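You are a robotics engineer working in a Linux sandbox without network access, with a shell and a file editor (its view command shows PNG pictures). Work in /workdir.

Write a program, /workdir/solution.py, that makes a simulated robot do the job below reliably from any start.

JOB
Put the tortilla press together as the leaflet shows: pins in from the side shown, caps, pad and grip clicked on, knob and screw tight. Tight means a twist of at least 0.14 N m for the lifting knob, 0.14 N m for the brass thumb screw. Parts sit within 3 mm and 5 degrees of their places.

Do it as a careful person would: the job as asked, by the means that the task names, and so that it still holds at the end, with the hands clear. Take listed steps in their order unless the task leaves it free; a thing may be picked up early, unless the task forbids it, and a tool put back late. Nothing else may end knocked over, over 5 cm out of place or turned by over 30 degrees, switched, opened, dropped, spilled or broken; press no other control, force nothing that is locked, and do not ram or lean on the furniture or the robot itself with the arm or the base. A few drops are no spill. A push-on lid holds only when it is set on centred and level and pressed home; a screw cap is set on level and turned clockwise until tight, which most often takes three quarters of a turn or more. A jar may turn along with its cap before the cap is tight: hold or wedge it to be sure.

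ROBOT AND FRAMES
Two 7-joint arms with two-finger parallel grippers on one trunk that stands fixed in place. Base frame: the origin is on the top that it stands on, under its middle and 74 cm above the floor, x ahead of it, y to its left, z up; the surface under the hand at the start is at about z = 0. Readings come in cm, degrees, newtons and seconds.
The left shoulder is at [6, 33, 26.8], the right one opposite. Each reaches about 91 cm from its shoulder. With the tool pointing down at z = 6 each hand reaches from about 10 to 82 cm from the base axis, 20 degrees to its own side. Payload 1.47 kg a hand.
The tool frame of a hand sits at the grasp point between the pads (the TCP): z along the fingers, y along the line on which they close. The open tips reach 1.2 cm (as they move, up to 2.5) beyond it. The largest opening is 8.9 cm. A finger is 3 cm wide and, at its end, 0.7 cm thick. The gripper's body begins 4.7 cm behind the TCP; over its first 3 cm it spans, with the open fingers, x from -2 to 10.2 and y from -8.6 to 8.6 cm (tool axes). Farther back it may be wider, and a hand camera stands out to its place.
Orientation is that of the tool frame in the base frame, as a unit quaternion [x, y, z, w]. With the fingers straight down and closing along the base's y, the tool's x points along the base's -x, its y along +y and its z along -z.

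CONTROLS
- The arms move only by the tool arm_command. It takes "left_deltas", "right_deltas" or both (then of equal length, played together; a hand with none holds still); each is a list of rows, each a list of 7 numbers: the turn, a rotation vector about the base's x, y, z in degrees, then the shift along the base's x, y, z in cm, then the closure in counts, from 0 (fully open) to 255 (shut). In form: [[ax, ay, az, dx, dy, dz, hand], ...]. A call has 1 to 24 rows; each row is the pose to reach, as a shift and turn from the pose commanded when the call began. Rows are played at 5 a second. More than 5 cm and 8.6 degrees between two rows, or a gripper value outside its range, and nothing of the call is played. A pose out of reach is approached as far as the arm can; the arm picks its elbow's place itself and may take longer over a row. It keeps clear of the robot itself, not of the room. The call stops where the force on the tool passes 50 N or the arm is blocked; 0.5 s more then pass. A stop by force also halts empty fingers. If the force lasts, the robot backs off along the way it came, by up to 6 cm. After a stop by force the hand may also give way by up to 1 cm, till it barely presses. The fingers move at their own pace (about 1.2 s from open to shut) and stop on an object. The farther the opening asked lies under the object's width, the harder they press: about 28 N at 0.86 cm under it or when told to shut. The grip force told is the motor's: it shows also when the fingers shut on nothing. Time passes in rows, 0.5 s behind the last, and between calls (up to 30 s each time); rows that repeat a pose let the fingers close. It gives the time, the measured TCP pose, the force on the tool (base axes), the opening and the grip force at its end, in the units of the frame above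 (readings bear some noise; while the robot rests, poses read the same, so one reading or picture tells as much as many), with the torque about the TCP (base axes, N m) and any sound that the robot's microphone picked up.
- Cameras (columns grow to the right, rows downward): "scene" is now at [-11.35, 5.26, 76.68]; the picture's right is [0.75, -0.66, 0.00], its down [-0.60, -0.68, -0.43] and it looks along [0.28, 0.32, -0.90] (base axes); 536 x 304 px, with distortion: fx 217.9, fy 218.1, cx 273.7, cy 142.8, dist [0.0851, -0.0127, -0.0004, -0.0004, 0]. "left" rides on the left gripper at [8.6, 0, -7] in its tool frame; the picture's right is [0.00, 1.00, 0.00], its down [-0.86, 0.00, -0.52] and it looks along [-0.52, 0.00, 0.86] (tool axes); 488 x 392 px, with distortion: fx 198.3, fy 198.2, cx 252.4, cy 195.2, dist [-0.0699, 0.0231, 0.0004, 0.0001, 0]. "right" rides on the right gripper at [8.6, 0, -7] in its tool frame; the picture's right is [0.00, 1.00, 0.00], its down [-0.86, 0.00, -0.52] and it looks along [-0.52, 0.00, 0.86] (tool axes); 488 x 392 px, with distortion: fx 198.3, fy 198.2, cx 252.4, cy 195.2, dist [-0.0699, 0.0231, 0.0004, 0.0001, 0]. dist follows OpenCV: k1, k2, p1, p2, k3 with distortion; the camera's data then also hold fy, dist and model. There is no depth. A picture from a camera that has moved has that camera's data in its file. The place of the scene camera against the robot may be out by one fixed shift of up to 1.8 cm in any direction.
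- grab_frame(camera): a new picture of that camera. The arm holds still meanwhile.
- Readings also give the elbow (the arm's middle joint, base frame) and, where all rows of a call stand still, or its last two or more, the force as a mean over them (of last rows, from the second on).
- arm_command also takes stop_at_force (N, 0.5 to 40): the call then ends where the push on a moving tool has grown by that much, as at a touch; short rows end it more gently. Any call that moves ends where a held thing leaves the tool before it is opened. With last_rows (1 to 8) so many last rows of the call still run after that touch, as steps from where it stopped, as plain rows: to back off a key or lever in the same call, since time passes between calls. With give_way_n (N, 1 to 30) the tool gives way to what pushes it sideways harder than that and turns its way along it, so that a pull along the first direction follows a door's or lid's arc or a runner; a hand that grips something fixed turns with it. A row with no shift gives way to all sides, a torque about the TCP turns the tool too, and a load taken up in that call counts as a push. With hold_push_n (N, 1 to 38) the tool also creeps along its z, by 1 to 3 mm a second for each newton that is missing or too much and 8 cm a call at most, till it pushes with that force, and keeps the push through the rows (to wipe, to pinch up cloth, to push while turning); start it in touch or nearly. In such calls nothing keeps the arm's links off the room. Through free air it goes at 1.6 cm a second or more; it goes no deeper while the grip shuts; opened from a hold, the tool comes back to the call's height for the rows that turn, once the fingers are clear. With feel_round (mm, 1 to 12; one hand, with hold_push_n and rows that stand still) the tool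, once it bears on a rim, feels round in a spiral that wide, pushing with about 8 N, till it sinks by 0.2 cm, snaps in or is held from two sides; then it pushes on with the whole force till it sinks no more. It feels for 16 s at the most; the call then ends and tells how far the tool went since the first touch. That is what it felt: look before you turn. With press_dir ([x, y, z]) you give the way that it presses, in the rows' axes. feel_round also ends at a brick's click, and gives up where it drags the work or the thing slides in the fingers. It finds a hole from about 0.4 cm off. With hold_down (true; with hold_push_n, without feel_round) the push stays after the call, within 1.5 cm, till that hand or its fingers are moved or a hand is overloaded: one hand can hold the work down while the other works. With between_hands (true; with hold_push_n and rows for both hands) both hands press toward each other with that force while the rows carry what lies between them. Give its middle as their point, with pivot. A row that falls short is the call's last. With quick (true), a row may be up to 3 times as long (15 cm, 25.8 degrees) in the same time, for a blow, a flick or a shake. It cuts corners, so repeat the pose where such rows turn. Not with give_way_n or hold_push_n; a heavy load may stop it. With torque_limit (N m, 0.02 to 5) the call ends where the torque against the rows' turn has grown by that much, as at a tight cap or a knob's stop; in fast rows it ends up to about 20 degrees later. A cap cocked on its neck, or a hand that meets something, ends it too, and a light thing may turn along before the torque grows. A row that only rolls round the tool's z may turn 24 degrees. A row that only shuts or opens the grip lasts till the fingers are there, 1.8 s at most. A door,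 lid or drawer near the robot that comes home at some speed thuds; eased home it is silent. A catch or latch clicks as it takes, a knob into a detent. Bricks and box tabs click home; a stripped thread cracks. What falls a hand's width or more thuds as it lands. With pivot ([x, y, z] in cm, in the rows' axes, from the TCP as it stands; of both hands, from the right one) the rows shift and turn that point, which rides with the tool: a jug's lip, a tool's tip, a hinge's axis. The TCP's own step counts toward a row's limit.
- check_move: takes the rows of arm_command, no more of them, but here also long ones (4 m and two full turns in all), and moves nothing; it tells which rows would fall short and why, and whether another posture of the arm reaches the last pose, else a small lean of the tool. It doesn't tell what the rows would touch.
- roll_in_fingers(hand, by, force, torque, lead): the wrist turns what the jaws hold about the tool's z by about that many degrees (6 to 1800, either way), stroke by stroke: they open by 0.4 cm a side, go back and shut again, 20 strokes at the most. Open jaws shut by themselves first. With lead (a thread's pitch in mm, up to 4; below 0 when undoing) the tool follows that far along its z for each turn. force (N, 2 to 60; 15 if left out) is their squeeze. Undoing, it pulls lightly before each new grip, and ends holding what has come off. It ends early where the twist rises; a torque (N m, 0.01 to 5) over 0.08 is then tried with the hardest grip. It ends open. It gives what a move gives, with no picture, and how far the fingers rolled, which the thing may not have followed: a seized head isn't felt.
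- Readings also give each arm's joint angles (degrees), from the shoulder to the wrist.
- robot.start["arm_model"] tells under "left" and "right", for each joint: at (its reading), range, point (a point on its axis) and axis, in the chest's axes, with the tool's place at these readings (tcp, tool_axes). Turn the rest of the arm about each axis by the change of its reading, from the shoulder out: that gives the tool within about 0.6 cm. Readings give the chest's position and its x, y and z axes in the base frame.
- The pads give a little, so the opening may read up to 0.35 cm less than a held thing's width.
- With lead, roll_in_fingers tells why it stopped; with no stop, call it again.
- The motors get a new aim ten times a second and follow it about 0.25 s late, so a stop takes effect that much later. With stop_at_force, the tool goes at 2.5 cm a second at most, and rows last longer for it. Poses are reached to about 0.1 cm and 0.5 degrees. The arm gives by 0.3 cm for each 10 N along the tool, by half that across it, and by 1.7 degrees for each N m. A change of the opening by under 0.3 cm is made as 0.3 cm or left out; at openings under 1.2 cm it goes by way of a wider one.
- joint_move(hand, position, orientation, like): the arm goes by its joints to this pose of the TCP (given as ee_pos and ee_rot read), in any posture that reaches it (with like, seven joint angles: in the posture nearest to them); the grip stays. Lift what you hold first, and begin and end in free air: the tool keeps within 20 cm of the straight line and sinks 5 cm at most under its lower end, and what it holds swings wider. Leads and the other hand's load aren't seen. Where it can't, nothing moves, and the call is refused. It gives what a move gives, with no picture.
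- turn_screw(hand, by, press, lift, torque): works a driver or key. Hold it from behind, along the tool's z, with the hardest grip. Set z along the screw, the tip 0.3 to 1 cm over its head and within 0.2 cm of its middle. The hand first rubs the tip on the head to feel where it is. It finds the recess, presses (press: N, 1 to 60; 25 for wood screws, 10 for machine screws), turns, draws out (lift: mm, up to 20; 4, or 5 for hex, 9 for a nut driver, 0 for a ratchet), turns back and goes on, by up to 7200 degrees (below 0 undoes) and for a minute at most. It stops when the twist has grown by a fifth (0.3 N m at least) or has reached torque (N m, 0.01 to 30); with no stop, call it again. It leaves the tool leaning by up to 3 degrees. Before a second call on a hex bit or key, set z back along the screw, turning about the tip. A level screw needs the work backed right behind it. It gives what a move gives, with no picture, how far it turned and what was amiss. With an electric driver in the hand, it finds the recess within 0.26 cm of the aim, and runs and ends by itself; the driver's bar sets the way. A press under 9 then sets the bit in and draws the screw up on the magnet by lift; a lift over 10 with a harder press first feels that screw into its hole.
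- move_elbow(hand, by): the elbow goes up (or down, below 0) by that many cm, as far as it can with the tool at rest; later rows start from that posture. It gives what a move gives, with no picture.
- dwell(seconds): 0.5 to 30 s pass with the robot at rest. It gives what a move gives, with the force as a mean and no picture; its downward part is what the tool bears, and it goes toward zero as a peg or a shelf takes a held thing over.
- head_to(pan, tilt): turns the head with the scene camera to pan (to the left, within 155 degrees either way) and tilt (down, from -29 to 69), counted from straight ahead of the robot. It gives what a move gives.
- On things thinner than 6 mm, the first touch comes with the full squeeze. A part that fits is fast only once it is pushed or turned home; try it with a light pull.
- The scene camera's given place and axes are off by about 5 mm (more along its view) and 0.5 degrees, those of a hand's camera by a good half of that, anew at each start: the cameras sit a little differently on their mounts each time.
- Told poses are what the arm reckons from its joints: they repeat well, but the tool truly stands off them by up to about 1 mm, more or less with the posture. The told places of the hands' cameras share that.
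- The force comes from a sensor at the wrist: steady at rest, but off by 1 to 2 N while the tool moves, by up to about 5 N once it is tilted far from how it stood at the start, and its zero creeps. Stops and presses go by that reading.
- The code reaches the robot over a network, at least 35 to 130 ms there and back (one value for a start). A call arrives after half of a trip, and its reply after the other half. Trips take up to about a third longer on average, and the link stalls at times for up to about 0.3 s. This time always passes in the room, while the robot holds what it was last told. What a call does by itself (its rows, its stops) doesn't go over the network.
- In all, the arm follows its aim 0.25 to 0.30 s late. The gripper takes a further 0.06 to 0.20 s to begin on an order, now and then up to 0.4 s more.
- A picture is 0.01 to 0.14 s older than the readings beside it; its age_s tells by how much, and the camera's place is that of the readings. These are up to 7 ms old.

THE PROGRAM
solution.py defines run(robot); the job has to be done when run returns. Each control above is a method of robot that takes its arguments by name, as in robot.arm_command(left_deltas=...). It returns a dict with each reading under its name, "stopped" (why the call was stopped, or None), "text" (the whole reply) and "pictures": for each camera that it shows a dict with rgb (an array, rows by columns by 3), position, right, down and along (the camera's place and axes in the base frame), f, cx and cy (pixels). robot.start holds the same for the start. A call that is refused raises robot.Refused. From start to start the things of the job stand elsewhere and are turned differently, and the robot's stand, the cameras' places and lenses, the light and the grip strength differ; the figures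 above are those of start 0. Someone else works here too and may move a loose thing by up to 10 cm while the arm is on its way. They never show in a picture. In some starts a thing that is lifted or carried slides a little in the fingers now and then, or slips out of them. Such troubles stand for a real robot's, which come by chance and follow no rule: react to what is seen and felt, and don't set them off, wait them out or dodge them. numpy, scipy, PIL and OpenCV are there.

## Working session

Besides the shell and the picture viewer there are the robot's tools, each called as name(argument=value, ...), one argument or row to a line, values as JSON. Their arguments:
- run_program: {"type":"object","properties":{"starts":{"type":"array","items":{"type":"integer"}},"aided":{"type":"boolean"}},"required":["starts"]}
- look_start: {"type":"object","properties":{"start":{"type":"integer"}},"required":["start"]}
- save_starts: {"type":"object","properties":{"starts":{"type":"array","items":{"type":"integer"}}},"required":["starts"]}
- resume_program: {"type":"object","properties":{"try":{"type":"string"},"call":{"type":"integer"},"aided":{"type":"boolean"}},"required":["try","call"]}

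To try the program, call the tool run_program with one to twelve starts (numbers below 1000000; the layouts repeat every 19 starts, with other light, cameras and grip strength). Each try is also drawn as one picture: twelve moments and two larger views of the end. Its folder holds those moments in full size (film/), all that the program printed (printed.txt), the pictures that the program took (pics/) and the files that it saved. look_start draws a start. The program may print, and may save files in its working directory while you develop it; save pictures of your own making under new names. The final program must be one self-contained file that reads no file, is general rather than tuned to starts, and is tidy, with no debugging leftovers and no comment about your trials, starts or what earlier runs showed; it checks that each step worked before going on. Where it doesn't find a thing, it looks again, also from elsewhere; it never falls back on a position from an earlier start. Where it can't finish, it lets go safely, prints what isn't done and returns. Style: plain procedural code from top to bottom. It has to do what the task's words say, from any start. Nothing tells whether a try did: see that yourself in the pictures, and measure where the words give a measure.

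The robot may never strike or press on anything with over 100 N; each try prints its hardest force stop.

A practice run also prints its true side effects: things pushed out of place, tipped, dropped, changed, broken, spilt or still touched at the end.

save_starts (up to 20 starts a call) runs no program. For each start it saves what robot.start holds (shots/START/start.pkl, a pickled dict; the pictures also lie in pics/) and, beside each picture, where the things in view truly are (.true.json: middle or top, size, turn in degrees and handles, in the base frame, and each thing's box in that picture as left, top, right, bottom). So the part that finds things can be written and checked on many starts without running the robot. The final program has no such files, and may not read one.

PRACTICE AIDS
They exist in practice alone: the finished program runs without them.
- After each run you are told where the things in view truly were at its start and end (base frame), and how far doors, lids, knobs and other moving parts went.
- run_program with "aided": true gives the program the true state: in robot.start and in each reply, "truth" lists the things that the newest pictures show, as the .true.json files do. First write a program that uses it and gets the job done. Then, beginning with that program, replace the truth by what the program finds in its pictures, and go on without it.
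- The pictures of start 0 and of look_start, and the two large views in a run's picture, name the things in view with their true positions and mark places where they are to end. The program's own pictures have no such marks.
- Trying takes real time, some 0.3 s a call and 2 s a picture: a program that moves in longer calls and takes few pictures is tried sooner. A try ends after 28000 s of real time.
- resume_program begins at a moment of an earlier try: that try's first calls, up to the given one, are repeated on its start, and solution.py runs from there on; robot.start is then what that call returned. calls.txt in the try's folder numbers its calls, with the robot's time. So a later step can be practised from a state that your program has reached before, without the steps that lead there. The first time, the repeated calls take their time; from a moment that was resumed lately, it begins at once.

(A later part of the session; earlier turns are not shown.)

```bash
cd /workdir; cat src/h_room.py src/i_plan.py
```

```text
# ---------------------------------------------------------------- what stands where

WORLD = {}    # the frame of each thing that has been found
BEARER = {}   # what a thing is cradled by or fitted to
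ROOM = {"sheets": np.clip(1.65 * (GRID[..., 0] - 50), 0, 28), "strange": np.zeros(GRID.shape[:2], np.uint8)}


def put(name, T):
    """Notes a thing's frame; what it bears goes along with it."""
    if name in ("base", "board"):
        T = flat(T[0, 3], T[1, 3], heading(T[:3, 0]))
    for other, bearer in BEARER.items():
        if bearer == name and name in WORLD:
            put(other, T @ inverse(WORLD[name]) @ WORLD[other])
    WORLD[name] = T


def seat_of(name):
    bearer, place = SEATS[name]
    return WORLD[bearer] @ place


def family(name):
    """The names of all that a thing bears."""
    return [member for other, bearer in BEARER.items() if bearer == name for member in [other] + family(other)]


def borne_by(name, T):
    """The shapes and frames of all that a thing bears, were it at T."""
    return [(shape_of(other), T @ inverse(WORLD[name]) @ WORLD[other]) for other in family(name)]


def neighbours(name, T):
    """The shapes and frames of all that may hide a thing, were it at T."""
    return borne_by(name, T) + [(shape_of(other), place) for other, place in all_but(name, *family(name)).items()
                                if np.linalg.norm(middle_of(other, place) - middle_of(name, T)) < 22]


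def heights(things):
    """A map of how high some named frames' parts stand."""
    top = np.zeros(GRID.shape[:2], np.float32)
    pieces = [at(T, piece["corners"]) for name, T in things.items() for piece in shape_of(name) if "corners" in piece]
    for corners in sorted(pieces, key=lambda corners: corners[:, 2].max()):
        fill_hull(top, (corners[:, :2] - CORNER)[:, ::-1] / CELL, corners[:, 2].max())
    return top


def all_but(*names):
    return {name: T for name, T in WORLD.items() if name not in names}


def footprint(things, margin):
    return grown((heights(things) > 0).astype(np.uint8), int(margin / CELL)) > 0


def map_room(views):
    """Maps the bare table, the things that are not the job's, and the leaflets that lean at the back."""
    (wood, grey), seen = from_above(views, ("wood", "metal"), 0.0)
    known = footprint(WORLD, 2.0)
    strange = cv2.morphologyEx(((wood < 0.3) & ~known).astype(np.uint8), cv2.MORPH_OPEN, np.ones((5, 5), np.uint8))
    depth, first = GRID[..., 0], int((47 - CORNER[0]) / CELL)
    paper = ((strange > 0) & (grey > 0.3)).astype(np.uint8)
    paper |= grown(paper, 6) & known & ~footprint(WORLD, 0.5)
    foot = 47 + CELL * ((paper > 0) | (seen == 0) | (depth > 70))[first:].argmax(axis=0)
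    foot = cv2.erode(cv2.medianBlur(foot[None].astype(np.float32), 5), np.ones((1, 9), np.uint8))
    sheets = np.where(depth > foot, np.minimum(1.65 * (depth - foot) + 1.0, 28), 0).astype(np.float32)
    bare = cv2.morphologyEx(((strange == 0) & (seen > 0) & (sheets == 0)).astype(np.uint8), cv2.MORPH_OPEN, np.ones((9, 9), np.uint8))
    patches = cv2.connectedComponents(bare, connectivity=4)[1]
    ROOM.update(sheets=sheets, strange=strange * (sheets == 0) * (seen > 0), bare=patches == np.bincount(patches[bare > 0]).argmax())


def obstacles(*without):
    """Maps of heights: exact, for the fingers; with a margin, for the hand's body; and of the strange things."""
    exact = np.maximum(heights(all_but(*without)), ROOM["sheets"])
    return exact, cv2.dilate(exact, np.ones((9, 9), np.uint8)), cv2.dilate(ROOM["strange"].astype(np.float32), np.ones((3, 3), np.uint8))


def box_points(x, y, z, spacing):
    """Points on the faces of a box, and of its mirror image in y."""
    sides = [np.linspace(a, b, int(np.ceil((b - a) / spacing)) + 1) for a, b in (x, y, z)]
    points = np.stack(np.meshgrid(*sides), axis=-1).reshape(-1, 3)
    points = points[((points == [x[0], y[0], z[0]]) | (points == [x[1], y[1], z[1]])).any(axis=1)]
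    return np.unique(np.vstack([points, points * [1, -1, 1]]).round(3), axis=0)


def finger_points(opening):
    tip, y = tip_reach(opening), opening / 2
    return np.vstack([box_points((-1.35, 1.35), (y + 0.15, y + 0.55), (tip - 0.7, tip), 0.7),
                      box_points((-1.35, 1.35), (y + 1.05, y + 1.05), (tip - 3.5, tip - 1.65), 1.0)])


def body_points(opening):
    return np.vstack([box_points((-0.8, 0.8), (opening / 2 + 1.5, opening / 2 + 2), (-3.0, -2.0), 2),
                      box_points((-0.8, 0.8), (4.0, 4.2 + opening / 2), (-6.0, -4.5), 2),
                      box_points((-2.2, 2.2), (-5, 5), (-4.7, -4.7), 2.5), box_points((-3.7, 3.7), (-5, 5), (-26, -11), 5),
                      box_points((7.2, 10.3), (-1.4, 1.4), (-9, -6), 3.1), box_points((-6, -6), (-1.8, 1.8), (-15, -9.6), 3)])


def spread(tools, points):
    return (points.astype(np.float32) @ tools[:, :3, :3].transpose(0, 2, 1).astype(np.float32)) + tools[:, None, :3, 3].astype(np.float32)


def headroom(points, top):
    """For each set of points, the least height over a map."""
    return (points[..., 2] - top[cells(points)]).min(axis=-1)


def room_from_robot(hand, points):
    """For each set of points, the least distance left to the trunk and to the arms' pedestals."""
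    def away(centre):
        return np.linalg.norm(points[..., :2] - centre[:2], axis=-1)
    other = away(SHOULDER[OTHER[hand]]) - np.where(points[..., 2] > 15, 11.5, 7.5)
    return np.minimum(np.minimum(away(np.zeros(2)) - 5.7, away(SHOULDER[hand]) - 6.6), other).min(axis=-1)


# ---------------------------------------------------------------- choosing grasps

# The width at which the jaws meet a part, and how far they open to take it.
WIDTH = {"base": 5.8, "liner": 1.4, "plate": 1.2, "lever": 1.4, "pin": 1.57, "cap": 1.57, "grip": 1.9, "pad": 2.4,
         "knob": 2.75, "screw": 2.45}
OPENING = {kind: width + (1.4 if kind == "cap" else 1.9) for kind, width in WIDTH.items()}
# Round parts: the stretch of the axis that the jaws can hold.
STRETCH = {"pin": (7.3, 9.1), "cap": (0, 1.78), "grip": (2.2, 5.6), "pad": (0, 1.3), "knob": (1.6, 2.7), "screw": (1.5, 2.62)}
# Grasps that leave a round part free to go on: the tool's slants to the axis, how near to the part's origin
# the fingers come, and how far they reach past the axis.
FITTING = {"pin": ((90,), (7.6,), (0.9, 0.6, 0.4)), "cap": ((90,), (1.28,), (0.55, 0.4)), "grip": ((90, 75, 105), (2.45,), (0.8, 0.5)),
           "pad": ((0, 15, 30, 45), (0.3, 0.5), (1.5, 1.1, 0.7)),
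           "knob": ((0, 15, 30, 45, 60), (1.2, 1.6, 2.0), (1.5, 1.1, 0.7)),
           "screw": ((0, 15, 30, 45, 60), (1.2, 1.6, 2.0), (1.5, 1.1, 0.7))}
# Other parts: the lowest points of the finger tips, the best side for the camera, and the leans allowed.
HANDLES = {"base": ([(0, end * y, 1.3) for y in (9.9, 12.1) for end in (1, -1)], 90, (0, -15, 15)),
           "liner": ([(9.3, 0, 0.5)], -90, (0, -15, 15, -30, 30)), "plate": ([(0, 3.0, 0.9)], 90, (0, -10, 10, -20, 20)),
           "lever": ([(0, 7.0, 2.8)], -90, (0, -10, 10, -20, 20))}
# From how far away a part goes to its seat, along its own z.
LEAD_IN = {"liner": 1.2, "plate": 2.7, "lever": 2.8, "pin": 7.7, "cap": 1.7, "grip": 7.9, "pad": 1.6, "knob": 1.8, "screw": 1.7}
THREADED = ("knob", "screw")
FIRST_TURN = flat(0, 0, -40)
HOVER = 13.0
FAILED = []   # hands and tool frames that the robot could not get to
BUSY = ["left"]   # the hand that is not parked


def round_grasps(kind, slants, lows, beyonds):
    """Tool frames in a round part's axes, with what speaks against each."""
    tools, costs, tip = [], [], tip_reach(WIDTH[kind])
    stretch = np.outer(np.linspace(*STRETCH[kind], 30), Z)
    length = np.ptp(STRETCH[kind])
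    for slant, low, beyond, side in itertools.product(slants, lows, beyonds, (1, -1)):
        s, c = np.sin(np.radians(slant)), np.cos(np.radians(slant))
        axes = axes_about((-s, 0, -c), (side * c, 0, -side * s))
        T = frame(np.array([1.5 * abs(c) - beyond, 0, low + 1.5 * s]) - axes[:, 2] * tip, axes)
        local = at(inverse(T), stretch)
        held = length * np.mean((abs(local[:, 0]) < 1.5) & (local[:, 2] < tip - 0.2))
        if held > 0.42:
            blind = side < 0 and kind in ("pin", "cap", "grip")
            askew = kind in THREADED and (slant, beyond) != (0, 1.5)
            tools.append(T)
            costs.append(4 * max(0, 1 - held / min(length, 2.5)) + abs(1.5 - beyond) + 3 * blind + 1.5 * askew)
    return np.array(tools), np.array(costs) - min(costs)


def grasps(kind, fitting):
    if kind in HANDLES:
        points, yaw, leans = HANDLES[kind]
        choices = list(itertools.product(enumerate(points), (0, 180), leans))
        tools = [pointing_down(point + Z * 1.5 * abs(np.sin(np.radians(lean))), yaw + turned, lean) for (_, point), turned, lean in choices]
        blind = 2.0 if fitting and kind != "liner" else 0.2
        return np.array(tools) @ frame(-Z * tip_reach(WIDTH[kind])), np.array([rank // 2 + blind * turned / 180 for (rank, _), turned, _ in choices])
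    if fitting:
        return round_grasps(kind, *FITTING[kind])
    first, last = STRETCH[kind]
    slants = (75, 90, 105) if kind in ("pin", "grip") else range(0, 181, 15)
    return round_grasps(kind, slants, np.arange(first - 2.85, last - 0.4, 0.3), (0.4, 0.7, 1.1, 1.5, 1.9, 2.3))


def spins(name, T):
    """All the frames that put a part in the same place."""
    if kind_of(name) in HANDLES:
        return T[None]
    level = frame(T[:3, 3], axes_about(T[:3, 2], Z if abs(T[2, 2]) < 0.9 else X))
    return np.array([level @ flat(0, 0, spin) for spin in range(0, 360, 10)])


def raised(T, height):
    T = np.array(T)
    T[..., 2, 3] = np.maximum(T[..., 2, 3], height)
    return T


def strain(hand, tools, openings, maps, limit=2000):
    """What speaks against each of some tool frames: infinite where the hand would touch something or can't get there."""
    exact, padded, strange = maps
    lean, roll = np.degrees(np.arccos(np.clip(-tools[:, 2, 2], -1, 1))), abs(tools[:, 2, 1])
    cost = np.where((lean < 67) & (roll < 0.52), (lean / 30) ** 2 + (roll / 0.3) ** 2 + 0.4 * (hand not in BUSY), np.inf)
    for failed_hand, T in FAILED:
        if failed_hand == hand:
            cost[(np.linalg.norm(tools[:, :2, 3] - T[:2, 3], axis=1) < 2.5) & (abs(tools[:, :3, :3] - T[:3, :3]).max(axis=(1, 2)) < 0.15)] += 8
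    live = np.flatnonzero(np.isfinite(cost))
    fingers = spread(tools[live], np.vstack([finger_points(opening) for opening in openings]))
    clear = headroom(fingers, exact)
    live, fingers, clear = live[clear > 0.08], fingers[clear > 0.08], clear[clear > 0.08]
    body = spread(tools[live], body_points(max(openings)))
    above, beside = headroom(body, padded), np.minimum(room_from_robot(hand, body), room_from_robot(hand, fingers) + 0.5)
    extra = 2 * ramp(clear, 0.3, 0.08) + 0.4 * (headroom(fingers, padded) < 0) + ramp(above, 2.5, 0.6) + 2 * ramp(beside, 2.5, 0)
    extra += 8 * (strange[cells(fingers)] * (fingers[..., 2] < 3)).mean(axis=1) + 4 * (strange[cells(body)] * ramp(body[..., 2], 14, 4)).max(axis=1)
    cost[live] += np.where((above > 0.6) & (beside > 0), extra, np.inf)
    total, live = np.full(len(tools), np.inf), live[np.argsort(cost[live])[:limit]]
    live = live[np.isfinite(cost[live])]
    if len(live):
        q, reached = postures(hand, np.concatenate([tools[live], raised(tools[live], HOVER)]))
        awkward = 1.5 * ramp(q[:, 3], 170, 178) + 1.5 * ramp(q[:, 3], 60, 25) + abs(q[:, 2]) / 15
        awkward += ramp(abs(q[:, 6]), 140, 171) + abs(q[:, 6]) / 500
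        total[live] = cost[live] + np.where(reached, awkward, np.inf).reshape(2, -1).max(axis=0)
    return total


def placing_strain(name, hand, goals, tools, fitting):
    """What speaks against bringing a part to each goal with each grasp, as a table of grasps by goals."""
    kind, maps = kind_of(name), obstacles(name)
    stages = [np.eye(4)]
    if fitting and kind in THREADED:
        stages += [FIRST_TURN]
    if fitting and kind in ("pin", "cap", "grip"):
        stages += [frame(Z * back) for back in np.arange(LEAD_IN[kind], 0, -2.7)]
    costs = [strain(hand, ((goals @ stage)[None] @ tools[:, None]).reshape(-1, 4, 4), (WIDTH[kind], WIDTH[kind] + 1.2)[:1 if count else 2], maps)
             for count, stage in enumerate(stages)]
    return np.max(costs, axis=0).reshape(len(tools), len(goals))


def best_way(name, start, goals, fitting, extra=0.0, hands=HANDS):
    """The hand, grasp, start frame and goal frame that bring a part from its start to one of some goals, or None."""
    kind, starts, ways = kind_of(name), spins(name, start), []
    tools, costs = grasps(kind, fitting)
    for hand in hands:
        taking = strain(hand, (starts[None] @ tools[:, None]).reshape(-1, 4, 4), (WIDTH[kind], OPENING[kind]), obstacles(name), 6000)
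        taking = taking.reshape(len(tools), len(starts))
        usable = np.flatnonzero(np.isfinite(taking.min(axis=1)))
        if len(usable):
            placing = placing_strain(name, hand, goals, tools[usable], fitting) + extra
            total = costs[usable] + taking[usable].min(axis=1) + placing.min(axis=1)
            best = total.argmin()
            ways.append({"cost": total[best], "hand": hand, "grasp": tools[usable[best]], "fitting": fitting,
                         "start": starts[taking[usable[best]].argmin()], "goal": goals[placing[best].argmin()]})
    return cheapest(ways)


def cheapest(ways):
    return min((way for way in ways if way and np.isfinite(way["cost"])), key=lambda way: way["cost"], default=None)


def way_to_seat(name, start):
    return best_way(name, start, spins(name, seat_of(name)), True)


def seat_is_open(name):
    """Whether either hand could bring a part to its seat."""
    goals, tools = spins(name, seat_of(name)), grasps(kind_of(name), True)[0]
    return any(np.isfinite(placing_strain(name, hand, goals, tools, True).min()) for hand in HANDS)


def free_spots(name, count):
    """Points of the bare table with room to set a part down, the handiest first."""
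    radius = np.linalg.norm((CORNERS[kind_of(name)] - MIDDLE[kind_of(name)])[:, :2 if kind_of(name) in HANDLES else 3], axis=1).max()
    free = ROOM["bare"] & ~footprint(all_but(name), 0.5) & (GRID[..., 1] > WORLD["board"][1, 3] - 18)
    spare = cv2.distanceTransform(free.astype(np.uint8), cv2.DIST_L2, 5) * CELL - radius
    left, right, trunk = (np.linalg.norm(GRID - centre[:2], axis=-1) for centre in (SHOULDER["left"], SHOULDER["right"], np.zeros(2)))
    handy = np.minimum(spare, 6) - 0.5 * np.maximum(28 - np.minimum(left, right), 0) - 0.5 * np.maximum(20 - trunk, 0)
    handy -= 0.1 * np.maximum(np.maximum(left, right) - 66, 0) + 0.5 * np.maximum(GRID[..., 0] - 43, 0)
    handy[spare < (0.0 if radius > 6 else 1.5)] = -np.inf
    spots = []
    while len(spots) < count and np.isfinite(handy.max()):
        spots.append(GRID[np.unravel_index(handy.argmax(), handy.shape)])
        handy[np.linalg.norm(GRID - spots[-1], axis=-1) < 7] = -np.inf
    return spots


def releases(name, spot, tilts, drops=(0.0,)):
    """Frames in which a part may be let go over a spot, with what speaks against each. The first tilt is the best."""
    frames, costs = [], []
    for tilt, drop, yaw in itertools.product(tilts, drops, range(0, 360, 30)):
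        for spin in (0,) if kind_of(name) in HANDLES else (0, 180):
            frames.append(resting(name, spot, yaw, tilt, drop) @ flat(0, 0, spin))
            costs.append(3 * drop + abs(tilt - tilts[0]) / 10)
    return np.array(frames), np.array(costs)


def rest_of(name, T):
    return min(RESTS.get(kind_of(name), (0,)), key=lambda tilt: abs(tilt - angle(T[:3, 2], Z)))


def way_by_table(name, start):
    """A way to a place on the table from which the part gets to its seat more easily, or None.

    A part that lies the wrong way up is turned by about a quarter at a time."""
    kind, rest, ways = kind_of(name), rest_of(name, start), []
    options = [((rest,), (0.0,))] if rest in {"pad": (0,), "cap": (90,)}.get(kind, (0, 57, 69, 85.5, 90)) else []
    if rest == 180 or kind == "cap" and rest == 0:
        options.append(((90, 105) if rest else (90, 75, 60), (0.0, 0.4, 0.8, 1.2)))
    elif kind == "pad" and rest == 90:
        options.append(((0, 15, 30), (0.0, 0.4, 0.8)))
    elif kind in THREADED and rest:
        options.append(((0,) if kind == "knob" else (57,), (0.0,)))
    for spot in free_spots(name, 8):
        for (tilts, drops), hand in itertools.product(options, HANDS):
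            goals, extra = releases(name, spot, tilts, drops)
            way = best_way(name, start, goals, False, extra, (hand,))
            if way:
                onward = way_to_seat(name, way["goal"]) if len(drops) == 1 else {"cost": 6.0}
                ways += [{**way, "cost": way["cost"] + onward["cost"] + 3}] if onward else []
        if len(ways) >= 3:
            break
    return cheapest(ways)


def cramping(base, distances):
    """How much room the hands lack to work at a base, given the distances to other tall things."""
    points = at(base, [(x, y, 0) for x in (-12.4, -10.5, -8.5, -6.5, -4.8, 6.5, 8.0) for y in (-HINGE_Y, HINGE_Y)] + [(-5, -2.2, 0), (5, -2.2, 0), (0, 14, 0)])
    pedestal = np.min([np.linalg.norm((points - SHOULDER[hand])[:, :2], axis=1) for hand in HANDS], axis=0)
    lacks = [19 - pedestal, 13 - np.linalg.norm(points, axis=1), ROOM["sheets"][cells(points + 4 * X)] / 3, 3 * (3.8 - distances[cells(points[:-1])])]
    return sum(max(0.0, lack.max()) for lack in lacks)


def roomier_place():
    """The handiest frame that the base can be slid to without touching anything, or None if it is best left."""
    base, others = WORLD["base"], all_but("base", *family("base"))
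    distances = cv2.distanceTransform((heights(others) < 2.5).astype(np.uint8), cv2.DIST_L2, 5) * CELL
    taken = ~ROOM["bare"] | footprint(others, 1.0)
    taken |= footprint({name: T for name, T in others.items() if kind_of(name) in RESTS and name not in BEARER}, 3.0)
    outline = np.vstack([ring((0, 0, 0), Z, 7.8)["points"][::3], box_points((-3.5, 3.5), (8, 11.4), (0, 0), 0.8)])
    before, best = taken[cells(at(base, outline))].sum(), (cramping(base, distances) - 1.5, None)
    for dx, dy, yaw in itertools.product(range(-12, 13), range(-12, 13), (0, -8, 8, -16, 16)):
        places = [flat(base[0, 3] + dx * share, base[1, 3] + dy * share, heading(base[:3, 0]) + yaw * share) for share in (1, 0.75, 0.5)]
        cost = cramping(places[0], distances) + 0.2 * np.hypot(dx, dy) + 0.1 * abs(base[:2, 0] @ [dx, dy]) + 0.05 * abs(yaw)
        if cost < best[0] and all(taken[cells(at(place, outline))].sum() <= before * count / 4 for count, place in enumerate(places)):
            best = cost, places[0]
    return best[1]
```

```bash
cd /workdir; cat src/j_motion.py src/k_watch.py src/l_steps.py
```

```text
# ---------------------------------------------------------------- moving the arms

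NOW = {}    # the robot, its latest readings, and how many snaps it has heard
CLOSURE = {"left": 0, "right": 0}
LOAD = {}   # the part that is held: name, hand, the way planned, and its frame in the tool's axes as taken and as last seen
LOST = {}   # the things to be looked for, each with the point where it was last
PARK = {"left": pointing_down((14, 72, 36), 70), "right": pointing_down((26, -38, 36), 0)}


class Trouble(Exception):
    """A step did not go as it should."""


def tool(hand):
    return frame(NOW[hand + "_ee_pos"], Rotation.from_quat(NOW[hand + "_ee_rot"]).as_matrix())


def gap(hand):
    return NOW[hand + "_finger_gap"]


def joints_of(hand):
    return np.array(NOW[hand + "_joint angles"], float)


def load_frame():
    return tool(LOAD["hand"]) @ LOAD["frame"]


def lose(name, why):
    """Notes that a thing has to be looked for again."""
    if LOAD.get("name") == name:
        LOST[name] = middle_of(name, load_frame())
        LOAD.clear()
    else:
        LOST[name] = middle_of(name, WORLD[name])
    if name not in ("base", "board"):
        WORLD.pop(name, None)
        BEARER.pop(name, None)
    raise Trouble("the %s %s" % (name, why))


def call(control, **arguments):
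    """Runs one of the robot's controls and notes its readings. Tells why it stopped or was refused, if it was."""
    try:
        NOW.update(getattr(NOW["robot"], control)(**arguments))
    except NOW["robot"].Refused as refusal:
        return str(refusal)
    NOW["snaps"] += any(line.startswith("heard") and "snap" in line for line in NOW["text"].splitlines())
    if LOAD and gap(LOAD["hand"]) < WIDTH[kind_of(LOAD["name"])] / 2:
        lose(LOAD["name"], "has slipped out of the fingers")
    return NOW["stopped"]


def play(hand, frames, **options):
    """Moves the tool through some frames, five a second."""
    here = tool(hand)
    for first in range(0, len(frames), 20):
        batch = frames[first:first + 20]
        rows = [[*map(float, rotation_between(here, T)), *map(float, T[:3, 3] - here[:3, 3]), CLOSURE[hand]] for T in batch]
        stopped, here = call("arm_command", **{hand + "_deltas": rows}, **options), batch[-1]
        if stopped:
            return stopped
    return None


def move(hand, goal, step=3.0, **options):
    """Moves the tool in a straight line."""
    here = tool(hand)
    shift, turning = goal[:3, 3] - here[:3, 3], rotation_between(here, goal)
    count = max(1, int(np.ceil(max(np.linalg.norm(shift) / step, np.linalg.norm(turning) / 7))))
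    frames = [frame(here[:3, 3] + shift * k / count, turn(turning, np.linalg.norm(turning) * k / count) @ here[:3, :3]) for k in range(1, count + 1)]
    return play(hand, frames + frames[-1:], **options)


def apart(A, B):
    """How far two frames differ, with six degrees counted as a centimetre."""
    return float(max(np.linalg.norm(A[:3, 3] - B[:3, 3]), np.linalg.norm(rotation_between(A, B)) / 6))


def shifted(T, vector):
    return frame(vector) @ T


def backed(T, distance):
    """A tool frame drawn back upwards, in the plane of the pads."""
    up = unit(Z - T[:3, 1] * T[2, 1])
    return shifted(T, unit(2 * up - T[:3, 2]) * distance)


def settle(hand, goal):
    """Goes to a frame nearby and trims what is left over."""
    for _ in range(3):
        if apart(tool(hand), goal) < 0.08 or move(hand, goal, 1.5):
            break


def push(hand, goal, limit, step=0.3):
    """Moves straight towards a frame till something pushes back. Tells how far short of it the tool ends."""
    left = np.inf
    for _ in range(4):
        stopped = move(hand, goal, step, stop_at_force=limit)
        before, left = left, np.linalg.norm(goal[:3, 3] - tool(hand)[:3, 3])
        if not stopped or left < 0.15 or before - left < 0.12:
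            break
    return left


def set_gap(hand, opening):
    closure = round(float(np.clip(255 * (1 - opening / OPEN_GAP), 0, 255)))
    if closure != CLOSURE[hand] or abs(gap(hand) - opening) > 0.3:
        CLOSURE[hand] = closure
        play(hand, [tool(hand)])


def swing(hand, goal):
    """Moves an arm by its joints, into the posture with the elbow up."""
    return call("joint_move", hand=hand, position=goal[:3, 3].tolist(), like=postures(hand, goal[None])[0][0].tolist(),
                orientation=Rotation.from_matrix(goal[:3, :3]).as_quat().tolist())


def route(hand, goal):
    """Closely spaced frames along a low, clear way from above the tool to above a goal."""
    here, share = tool(hand), np.linspace(0, 1, 121)
    path = chain(hand, joints_of(hand) + np.outer(share, postures(hand, raised(goal, HOVER)[None])[0][0] - joints_of(hand)))[0]
    path[0], path[-1] = here, goal
    ends = path[[0, -1], :3, 3] - SHOULDER[hand] * [1, 1, 0]
    bearing, radius, level = (np.interp(share, (0, 1), values) for values in
                              (np.arctan2(ends[:, 1], ends[:, 0]), np.linalg.norm(ends[:, :2], axis=1), ends[:, 2]))
    points = np.vstack([finger_points(gap(hand)), body_points(gap(hand))])
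    if LOAD:
        points = np.vstack([points, at(LOAD["frame"], joined(shape_of(LOAD["name"]))["points"][::3])])
    _, padded, strange = obstacles()
    top, ways = np.maximum(np.maximum(padded + 1.3, 6.3), strange * (6.3 if LOAD else 12.5)), []
    for bulge in (0, -3, 3, -7, 7, -12, 12):
        out = np.clip(radius + bulge * np.sin(np.pi * share), min(21, radius.min()), max(66, radius.max()))
        path[:, :3, 3] = SHOULDER[hand] * [1, 1, 0] + np.c_[out * np.cos(bearing), out * np.sin(bearing), 0 * out]
        cloud = spread(path, points)
        need, along = -headroom(cloud, top), np.r_[0, np.linalg.norm(np.diff(cloud, axis=0), axis=-1).max(axis=1).cumsum()]
        path[:, 2, 3] = np.maximum((need - 0.6 * abs(along - along[:, None])).max(axis=1), level)
        squeeze = ramp(room_from_robot(hand, spread(path, points)), 2.5, -2).sum()
        ways.append((path[:, 2, 3].max() + path[:, 2, 3].mean() + 0.15 * abs(bulge) + squeeze, path.copy()))
    return min(ways, key=lambda way: way[0])[1]


def glide(hand, goal):
    """Lifts the tool, takes it across, and lowers it to a goal in free air."""
    if not LOAD and abs(joints_of(hand)[2] - postures(hand, raised(tool(hand), 18)[None])[0][0, 2]) > 25:
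        move(hand, raised(tool(hand), 18))
        swing(hand, tool(hand))
    path = route(hand, goal)
    rows = [path[0]]
    for T, ahead in zip(path, path[1:]):
        if np.linalg.norm(ahead[:3, 3] - rows[-1][:3, 3]) > 4 or np.linalg.norm(rotation_between(rows[-1], ahead)) > 7.8:
            rows.append(T)
    stopped = apart(tool(hand), path[0]) > 0.3 and move(hand, path[0])
    stopped = stopped or play(hand, rows[1:] + [path[-1]] * 2)
    if apart(tool(hand), path[-1]) > 1 and not (stopped and "force" in stopped):
        stopped = move(hand, raised(tool(hand), 17)) or swing(hand, raised(path[-1], 17))
    if stopped or apart(tool(hand), goal) > 0.3 and move(hand, goal) or apart(tool(hand), goal) > 1:
        FAILED.append((hand, goal))
        raise Trouble("the %s hand did not get to %s" % (hand, np.round(goal[:3, 3])))


def travel(hand, goal):
    """Takes a hand to a goal, with the other one parked out of its way."""
    if hand not in BUSY:
        glide(OTHER[hand], PARK[OTHER[hand]])
        BUSY[0] = hand
    glide(hand, goal)


def look(hand):
    picture = NOW["robot"].grab_frame(camera=hand)["pictures"][hand]
    loads = [(shape_of(LOAD["name"]), load_frame())] if LOAD else []
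    return make_view(picture, hand, tool(hand), gap(hand), robot_shapes({arm: joints_of(arm) for arm in HANDS}, hand), loads)


# ---------------------------------------------------------------- keeping track of the parts

SURVEY = {"right": ((30, -14), (19, -5), (30, 12)), "left": ((27, 78), (30, 57), (30, 35))}
SURE = {"base": 1.0, "board": 1.2, "liner": 1.2, "plate": 1.1}   # marks that a search must reach; for other parts less will do


def survey(count):
    """Pictures of the whole table; each count has other viewpoints. The first also tell how the cameras sit."""
    views = []
    for hand, spots in SURVEY.items():
        for (x, y), opening in zip(spots, (OPEN_GAP, 5.0, 2.0)):
            travel(hand, pointing_down((x + 5 * (count % 3), y, 34), 10 + 25 * (count % 3) * np.sign(y), -15))
            set_gap(hand, opening)
            views.append(look(hand))
        if count == 0:
            MOUNT[hand] = fit_mount(views[-3:])[0]
    return views


def views_of(point):
    """Pictures of a point's surroundings from three sides."""
    yaws = np.arange(0, 360, 30)
    tools = np.array([pointing_down((*point[:2], 0), yaw, lean) @ frame((2, 0, -21)) for yaw in yaws for lean in (-10, 10, -30)])
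    costs = {hand: strain(hand, tools, (gap(hand),), obstacles()) for hand in ([LOAD["hand"]] if LOAD else HANDS)}
    hand, views = min(costs, key=lambda hand: np.sort(costs[hand])[:12].clip(0, 30).sum()), []
    while len(views) < 3 and np.isfinite(costs[hand].min()):
        best = costs[hand].argmin()
        costs[hand][abs(wrap(np.repeat(yaws, 3) - yaws[best // 3])) < 50] = np.inf
        travel(hand, tools[best])
        views.append(look(hand))
    return views


def spot(name, views, near=None):
    """Searches some views for a thing, and notes where it is if they show it."""
    others = all_but(name, *family(name))
    if kind_of(name) not in ("base", "board"):
        colour = COLOUR[kind_of(name)]
        alike = {"white": ("white", "metal"), "metal": ("white", "metal")}.get(colour, (colour,))
        others = {other: T for other, T in others.items() if near is None and other != "board" or COLOUR[kind_of(other)] in alike}
    allowed = (GRID[..., 0] > -5) & (ROOM["sheets"] < 8) & ~footprint(others, 0.6)
    if near is not None:
        allowed &= np.linalg.norm(GRID - near[:2], axis=-1) < 16
    mark, T = search(name, views, allowed) if views else (0, None)
    if mark > SURE.get(name, 0.8 if near is None else 1.0):
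        put(name, T)
        LOST.pop(name, None)
    if name == "board" and name in WORLD and not family(name) and not DONE:
        for part, place in CRADLES.items():
            WORLD[part], BEARER[part] = WORLD[name] @ place, name


def find(name):
    """Looks for a thing round the place where it was last, then all over the table."""
    if LOST[name] is not None:
        spot(name, views_of(LOST[name]), LOST[name])
    if name in LOST and not LOAD:
        views, NOW["surveys"] = survey(NOW["surveys"]), NOW["surveys"] + 1
        for thing in list(LOST):
            spot(thing, views)
        if not LOST:
            map_room(views)
    if name in LOST:
        if LOAD:
            LOAD["misses"] = np.inf
        raise Trouble("the %s can't be found" % name)


def refit(name, views, freedom=IN_PLACE, pivot=None, starts=NEARBY, enough=0.75):
    """Fits a thing that should be about where it was last seen. Tells whether it is."""
    others, best = neighbours(name, WORLD[name]), (WORLD[name], 0.0)
    for start in starts:
        if best[1] < enough:
            best = max(best, fit(name, WORLD[name] @ start, views, freedom, pivot, others), key=lambda found: found[1])
    T, share = best
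    if share < 0.5 or share + colour_match(name, T, views) < 0.7:
        return False
    put(name, T)
    return True


def check_loose(name, views):
    """Makes sure where a part lies that is about to be taken."""
    kind, T = kind_of(name), WORLD[name]
    if BEARER.get(name) == "board":
        if len(views) == 1 and not refit("board", views, ON_FLOOR):
            lose("board", "has been moved")
        T = WORLD["board"] @ CRADLES[name] if len(views) == 1 else T
        mark, T = judged(name, T, views, IN_PLACE * [1, 1, 0.1, 0.3, 0.3, 1.5] * (2 if kind == "lever" else 1))
    elif kind in RESTS:
        mark, T = judged(name, T, views)
        other = best_rest(name, middle_of(name, T), at(WORLD[name], CORNERS[kind])[:, 2].min(), views)
        mark, T = other if other[0] > mark + 0.2 else (mark, T)
    else:
        mark, T = judged(name, T, views, ON_FLOOR * ([1, 1, 1, 1, 1, 1] if kind == "base" else [1, 1, 3, 8, 8, 1]))
    if mark < 0.85:
        lose(name, "is not where it was")
    put(name, T)


def check_bearer(name, views):
    """Makes sure where a part's seat is."""
    bearer, seat = SEATS[name][0], seat_of(name)
    freedom = IN_PLACE * ([1, 1, 1, 8, 3, 2] if bearer == "lever" else [1, 1, 1, 2, 2, 2] if bearer == "plate" else 1)
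    if not refit(bearer, views, freedom, frame(seat[:3, 3], WORLD[bearer][:3, :3])):
        lose("base", "has been moved")


def check_load(view):
    """Makes sure how the held part sits in the fingers: as it was taken, unless a slide fits clearly better."""
    name, taken, hand = LOAD["name"], LOAD["taken"], LOAD["hand"]
    down = unit(-tool(hand)[2, :3] * [1, 0, 1])
    pivot = frame(Z * (tip_reach(gap(hand)) - 0.7), np.column_stack([np.cross(Y, down), Y, down]))
    T, share = fit(name, taken, [view], AS_TAKEN, pivot, held=True)
    if share < 0.62:
        starts = [pivot @ frame(Z * drop, turn(Y, swivel)) @ inverse(pivot) for drop in (0, 0.4, 0.8) for swivel in (0, -10, 10, -22, 22)]
        slid = max((fit(name, start @ taken, [view], SLID, pivot, held=True) for start in starts), key=lambda found: found[1])
        T = slid[0] if slid[1] > share + 0.22 else T
    LOAD["frame"] = T
    view["loads"] = [(shape_of(name), load_frame())]


# ---------------------------------------------------------------- taking and placing

DONE = set()
# How far from its seat a part has entered, the force that ends its way in, and the sideways offsets to try if it misses.
ACROSS = [(0, 0), (0.2, 0), (-0.2, 0), (0, 0.2), (0, -0.2)]
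ENTRY = {"liner": (0.0, 3, [(0, 0)]), "plate": (1.3, 3, [(x, 0) for x in (0, 0.1, -0.1, 0.2, -0.2)]),
         "lever": (1.3, 3, [(x, 0) for x in (0, 0.1, -0.1, 0.2, -0.2)]),
         "pin": (6.3, 6, [(0, 0), (0.35, 0), (-0.35, 0), (0, 0.3), (0, -0.3), (0.7, 0)]), "cap": (0.1, 6, [(0, 0)]),
         "grip": (5.9, 10, [(0, 0), (0.3, 0), (-0.3, 0), (0, 0.25), (0, -0.25)]),
         "pad": (0.2, 4, ACROSS), "knob": (0.55, 4, ACROSS), "screw": (0.85, 4, [(0, 0)])}


def let_go(hand, opening):
    """Opens the fingers and draws them back."""
    if LOAD:
        WORLD[LOAD["name"]] = load_frame()
        LOAD.clear()
    set_gap(hand, opening)
    move(hand, backed(tool(hand), 3.0), 1.0)


def close_at(hand, goal, name):
    """Lowers the open fingers round a part and shuts them on it."""
    kind = kind_of(name)
    settle(hand, backed(goal, 2.5))
    if push(hand, goal, 6, 0.5) > 0.4:
        FAILED.append((hand, goal))
        move(hand, backed(tool(hand), 3.0))
        raise Trouble("the fingers met something on their way to the %s" % name)
    settle(hand, goal)
    set_gap(hand, 0)
    if abs(gap(hand) - WIDTH[kind]) > 0.38:
        let_go(hand, OPENING[kind])
        raise Trouble("the fingers did not close on the %s" % name)


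def grasp(name, way):
    """Goes to a loose part, looks where it is now, and shuts the fingers on it. Gives its frame in the tool's axes."""
    hand, start, views = way["hand"], way["start"], []
    travel(hand, shifted(start @ way["grasp"], 8 * Z))
    set_gap(hand, OPENING[kind_of(name)])
    for _ in range(2):
        if views:
            move(hand, backed(start @ way["grasp"], 2.5))
        views.append(look(hand))
        check_loose(name, views)
        T = WORLD[name]
        start = T if kind_of(name) in HANDLES else frame(T[:3, 3], axes_about(T[:3, 2], start[:3, 0]))
        if apart(start, way["start"]) > 1.5:
            raise Trouble("the %s lies otherwise than it seemed" % name)
    close_at(hand, start @ way["grasp"], name)
    held = inverse(tool(hand)) @ start
    centred = inverse(way["grasp"])
    held[:3, :3] = Rotation.align_vectors([Y], [held[:3, :3] @ centred[1, :3]])[0].as_matrix() @ held[:3, :3]
    held[1, 3] -= at(held, way["grasp"][:3, 3])[1]
    return held


def make_room():
    """Slides the base to where the hands have more room, if there is such a place. Tells whether it did."""
    goal = roomier_place()
    way = goal is not None and best_way("base", WORLD["base"], goal[None], False)
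    if way:
        hand, held = way["hand"], grasp("base", way)
        move(hand, frame(at(goal @ inverse(held), (0, 0, 0)) * [1, 1, 0] + Z * tool(hand)[2, 3], (goal @ inverse(held))[:3, :3]), 0.5)
        set_gap(hand, OPENING["base"])
        put("base", tool(hand) @ held)
        move(hand, shifted(tool(hand), 10 * Z))
        if not refit("base", [look(hand)], ON_FLOOR):
            lose("base", "did not follow the hand")
    return bool(way)


def fetch(name):
    """Takes a part in a way that gets it to its seat, or at least nearer to that."""
    if not seat_is_open(name) and not make_room():
        raise Trouble("there is no room to fit the %s" % name)
    way = way_to_seat(name, WORLD[name])
    if not way or way["cost"] > 8:
        way = cheapest([way, way_by_table(name, WORLD[name])])
    if not way:
        raise Trouble("there is no way to take the %s" % name)
    hand, held = way["hand"], grasp(name, way)
    lay, cradled = WORLD.pop(name), BEARER.pop(name, None)
    LOAD.update(name=name, hand=hand, way=way, taken=held, frame=held, misses=0, lay=None if cradled else lay)
    if push(hand, shifted(tool(hand), 1.5 * Z), 10, 0.5) > 0.5:
        move(hand, lay @ inverse(held), 0.5)
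        let_go(hand, OPENING[kind_of(name)])
        raise Trouble("the %s is stuck" % name)


def set_down():
    """Puts the held part on the table: where that was planned, else at the handiest free spot."""
    name, hand, way = LOAD["name"], LOAD["hand"], LOAD["way"]
    goal = way["goal"]
    if way["fitting"] or LOAD["misses"]:
        choices = [releases(name, point, (rest_of(name, way["start"]),), (0.0, 0.5)) for point in free_spots(name, 5)]
        choices += [(LOAD["lay"][None], np.zeros(1))] if LOAD["lay"] is not None else []
        if not choices:
            raise Trouble("there is no room to put the %s down" % name)
        goals, costs = map(np.concatenate, zip(*choices))
        goal = goals[(costs + placing_strain(name, hand, goals, inverse(LOAD["frame"])[None], False)[0]).argmin()]
    travel(hand, shifted(goal @ inverse(LOAD["frame"]), 5 * Z))
    check_load(look(hand))
    move(hand, shifted(goal @ inverse(LOAD["frame"]), 1.5 * Z), 1.5)
    push(hand, goal @ inverse(LOAD["frame"]), 4, 0.2)
    let_go(hand, OPENING[kind_of(name)])
    lose(name, "has been set down")


def line_up(name):
    """Carries the held part to the start of its way in. Gives its frame on the seat."""
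    hand, lead_in, views = LOAD["hand"], frame(Z * LEAD_IN[kind_of(name)]), []
    goals = spins(name, seat_of(name))
    costs = placing_strain(name, hand, goals, inverse(LOAD["frame"])[None], True)[0]
    if not np.isfinite(costs.min()):
        LOAD["misses"] = np.inf
        raise Trouble("the %s can't be fitted as it is held" % name)
    spin = inverse(seat_of(name)) @ goals[costs.argmin()]
    planned = start = goals[costs.argmin()] @ lead_in @ inverse(LOAD["frame"])
    travel(hand, shifted(planned, 3.5 * Z))
    for _ in range(2):
        if views and push(hand, start, 6, 0.5) > 0.5:
            move(hand, shifted(start, 3.5 * Z))
            raise Trouble("something is in the way of the %s" % name)
        views.append(look(hand))
        check_load(views[-1])
        check_bearer(name, views)
        start = seat_of(name) @ spin @ lead_in @ inverse(LOAD["frame"])
        if apart(start, planned) > 1.2:
            raise Trouble("the %s or its seat has shifted" % name)
    return seat_of(name) @ spin


def deliver(name):
    """Brings the held part onto its seat and lets go of it."""
    kind, hand = kind_of(name), LOAD["hand"]
    goal, (entry, limit, offsets) = line_up(name), ENTRY[kind]

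    def pose(back, offset=(0, 0)):
        level = axes_about(goal[:3, 2], Z if abs(goal[2, 2]) < 0.9 else goal[:3, 0])
        return shifted(goal, level @ [*offset, back]) @ inverse(LOAD["frame"])

    for offset in offsets:
        settle(hand, pose(LEAD_IN[kind], offset))
        if push(hand, pose(entry, offset), limit, 0.15) < (0.3 if len(offsets) > 1 else 0.7):
            break
        move(hand, pose(LEAD_IN[kind], offset), 0.5)
    else:
        raise Trouble("the %s does not go in" % name)
    if kind in ("plate", "lever", "pin", "grip"):
        home = pose(0.35 if kind == "grip" else -0.1, offset if kind in HANDLES else (0, 0))
        if push(hand, home, limit + (kind != "pin") * 2, 0.2 if kind in HANDLES else 0.4) > (4.5 if kind == "pin" else 0.7):
            move(hand, pose(LEAD_IN[kind]), 0.5)
            DONE.discard({"back pin": "plate", "front pin": "lever"}.get(name))
            raise Trouble("the %s stops short of its seat" % name)
    if kind in THREADED:
        move(hand, shifted(load_frame() @ FIRST_TURN @ inverse(LOAD["frame"]), -0.08 * Z))
    let_go(hand, WIDTH[kind] + 1.2)
    WORLD[name], BEARER[name] = WORLD[name] if kind in THREADED else seat_of(name), SEATS[name][0]
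```

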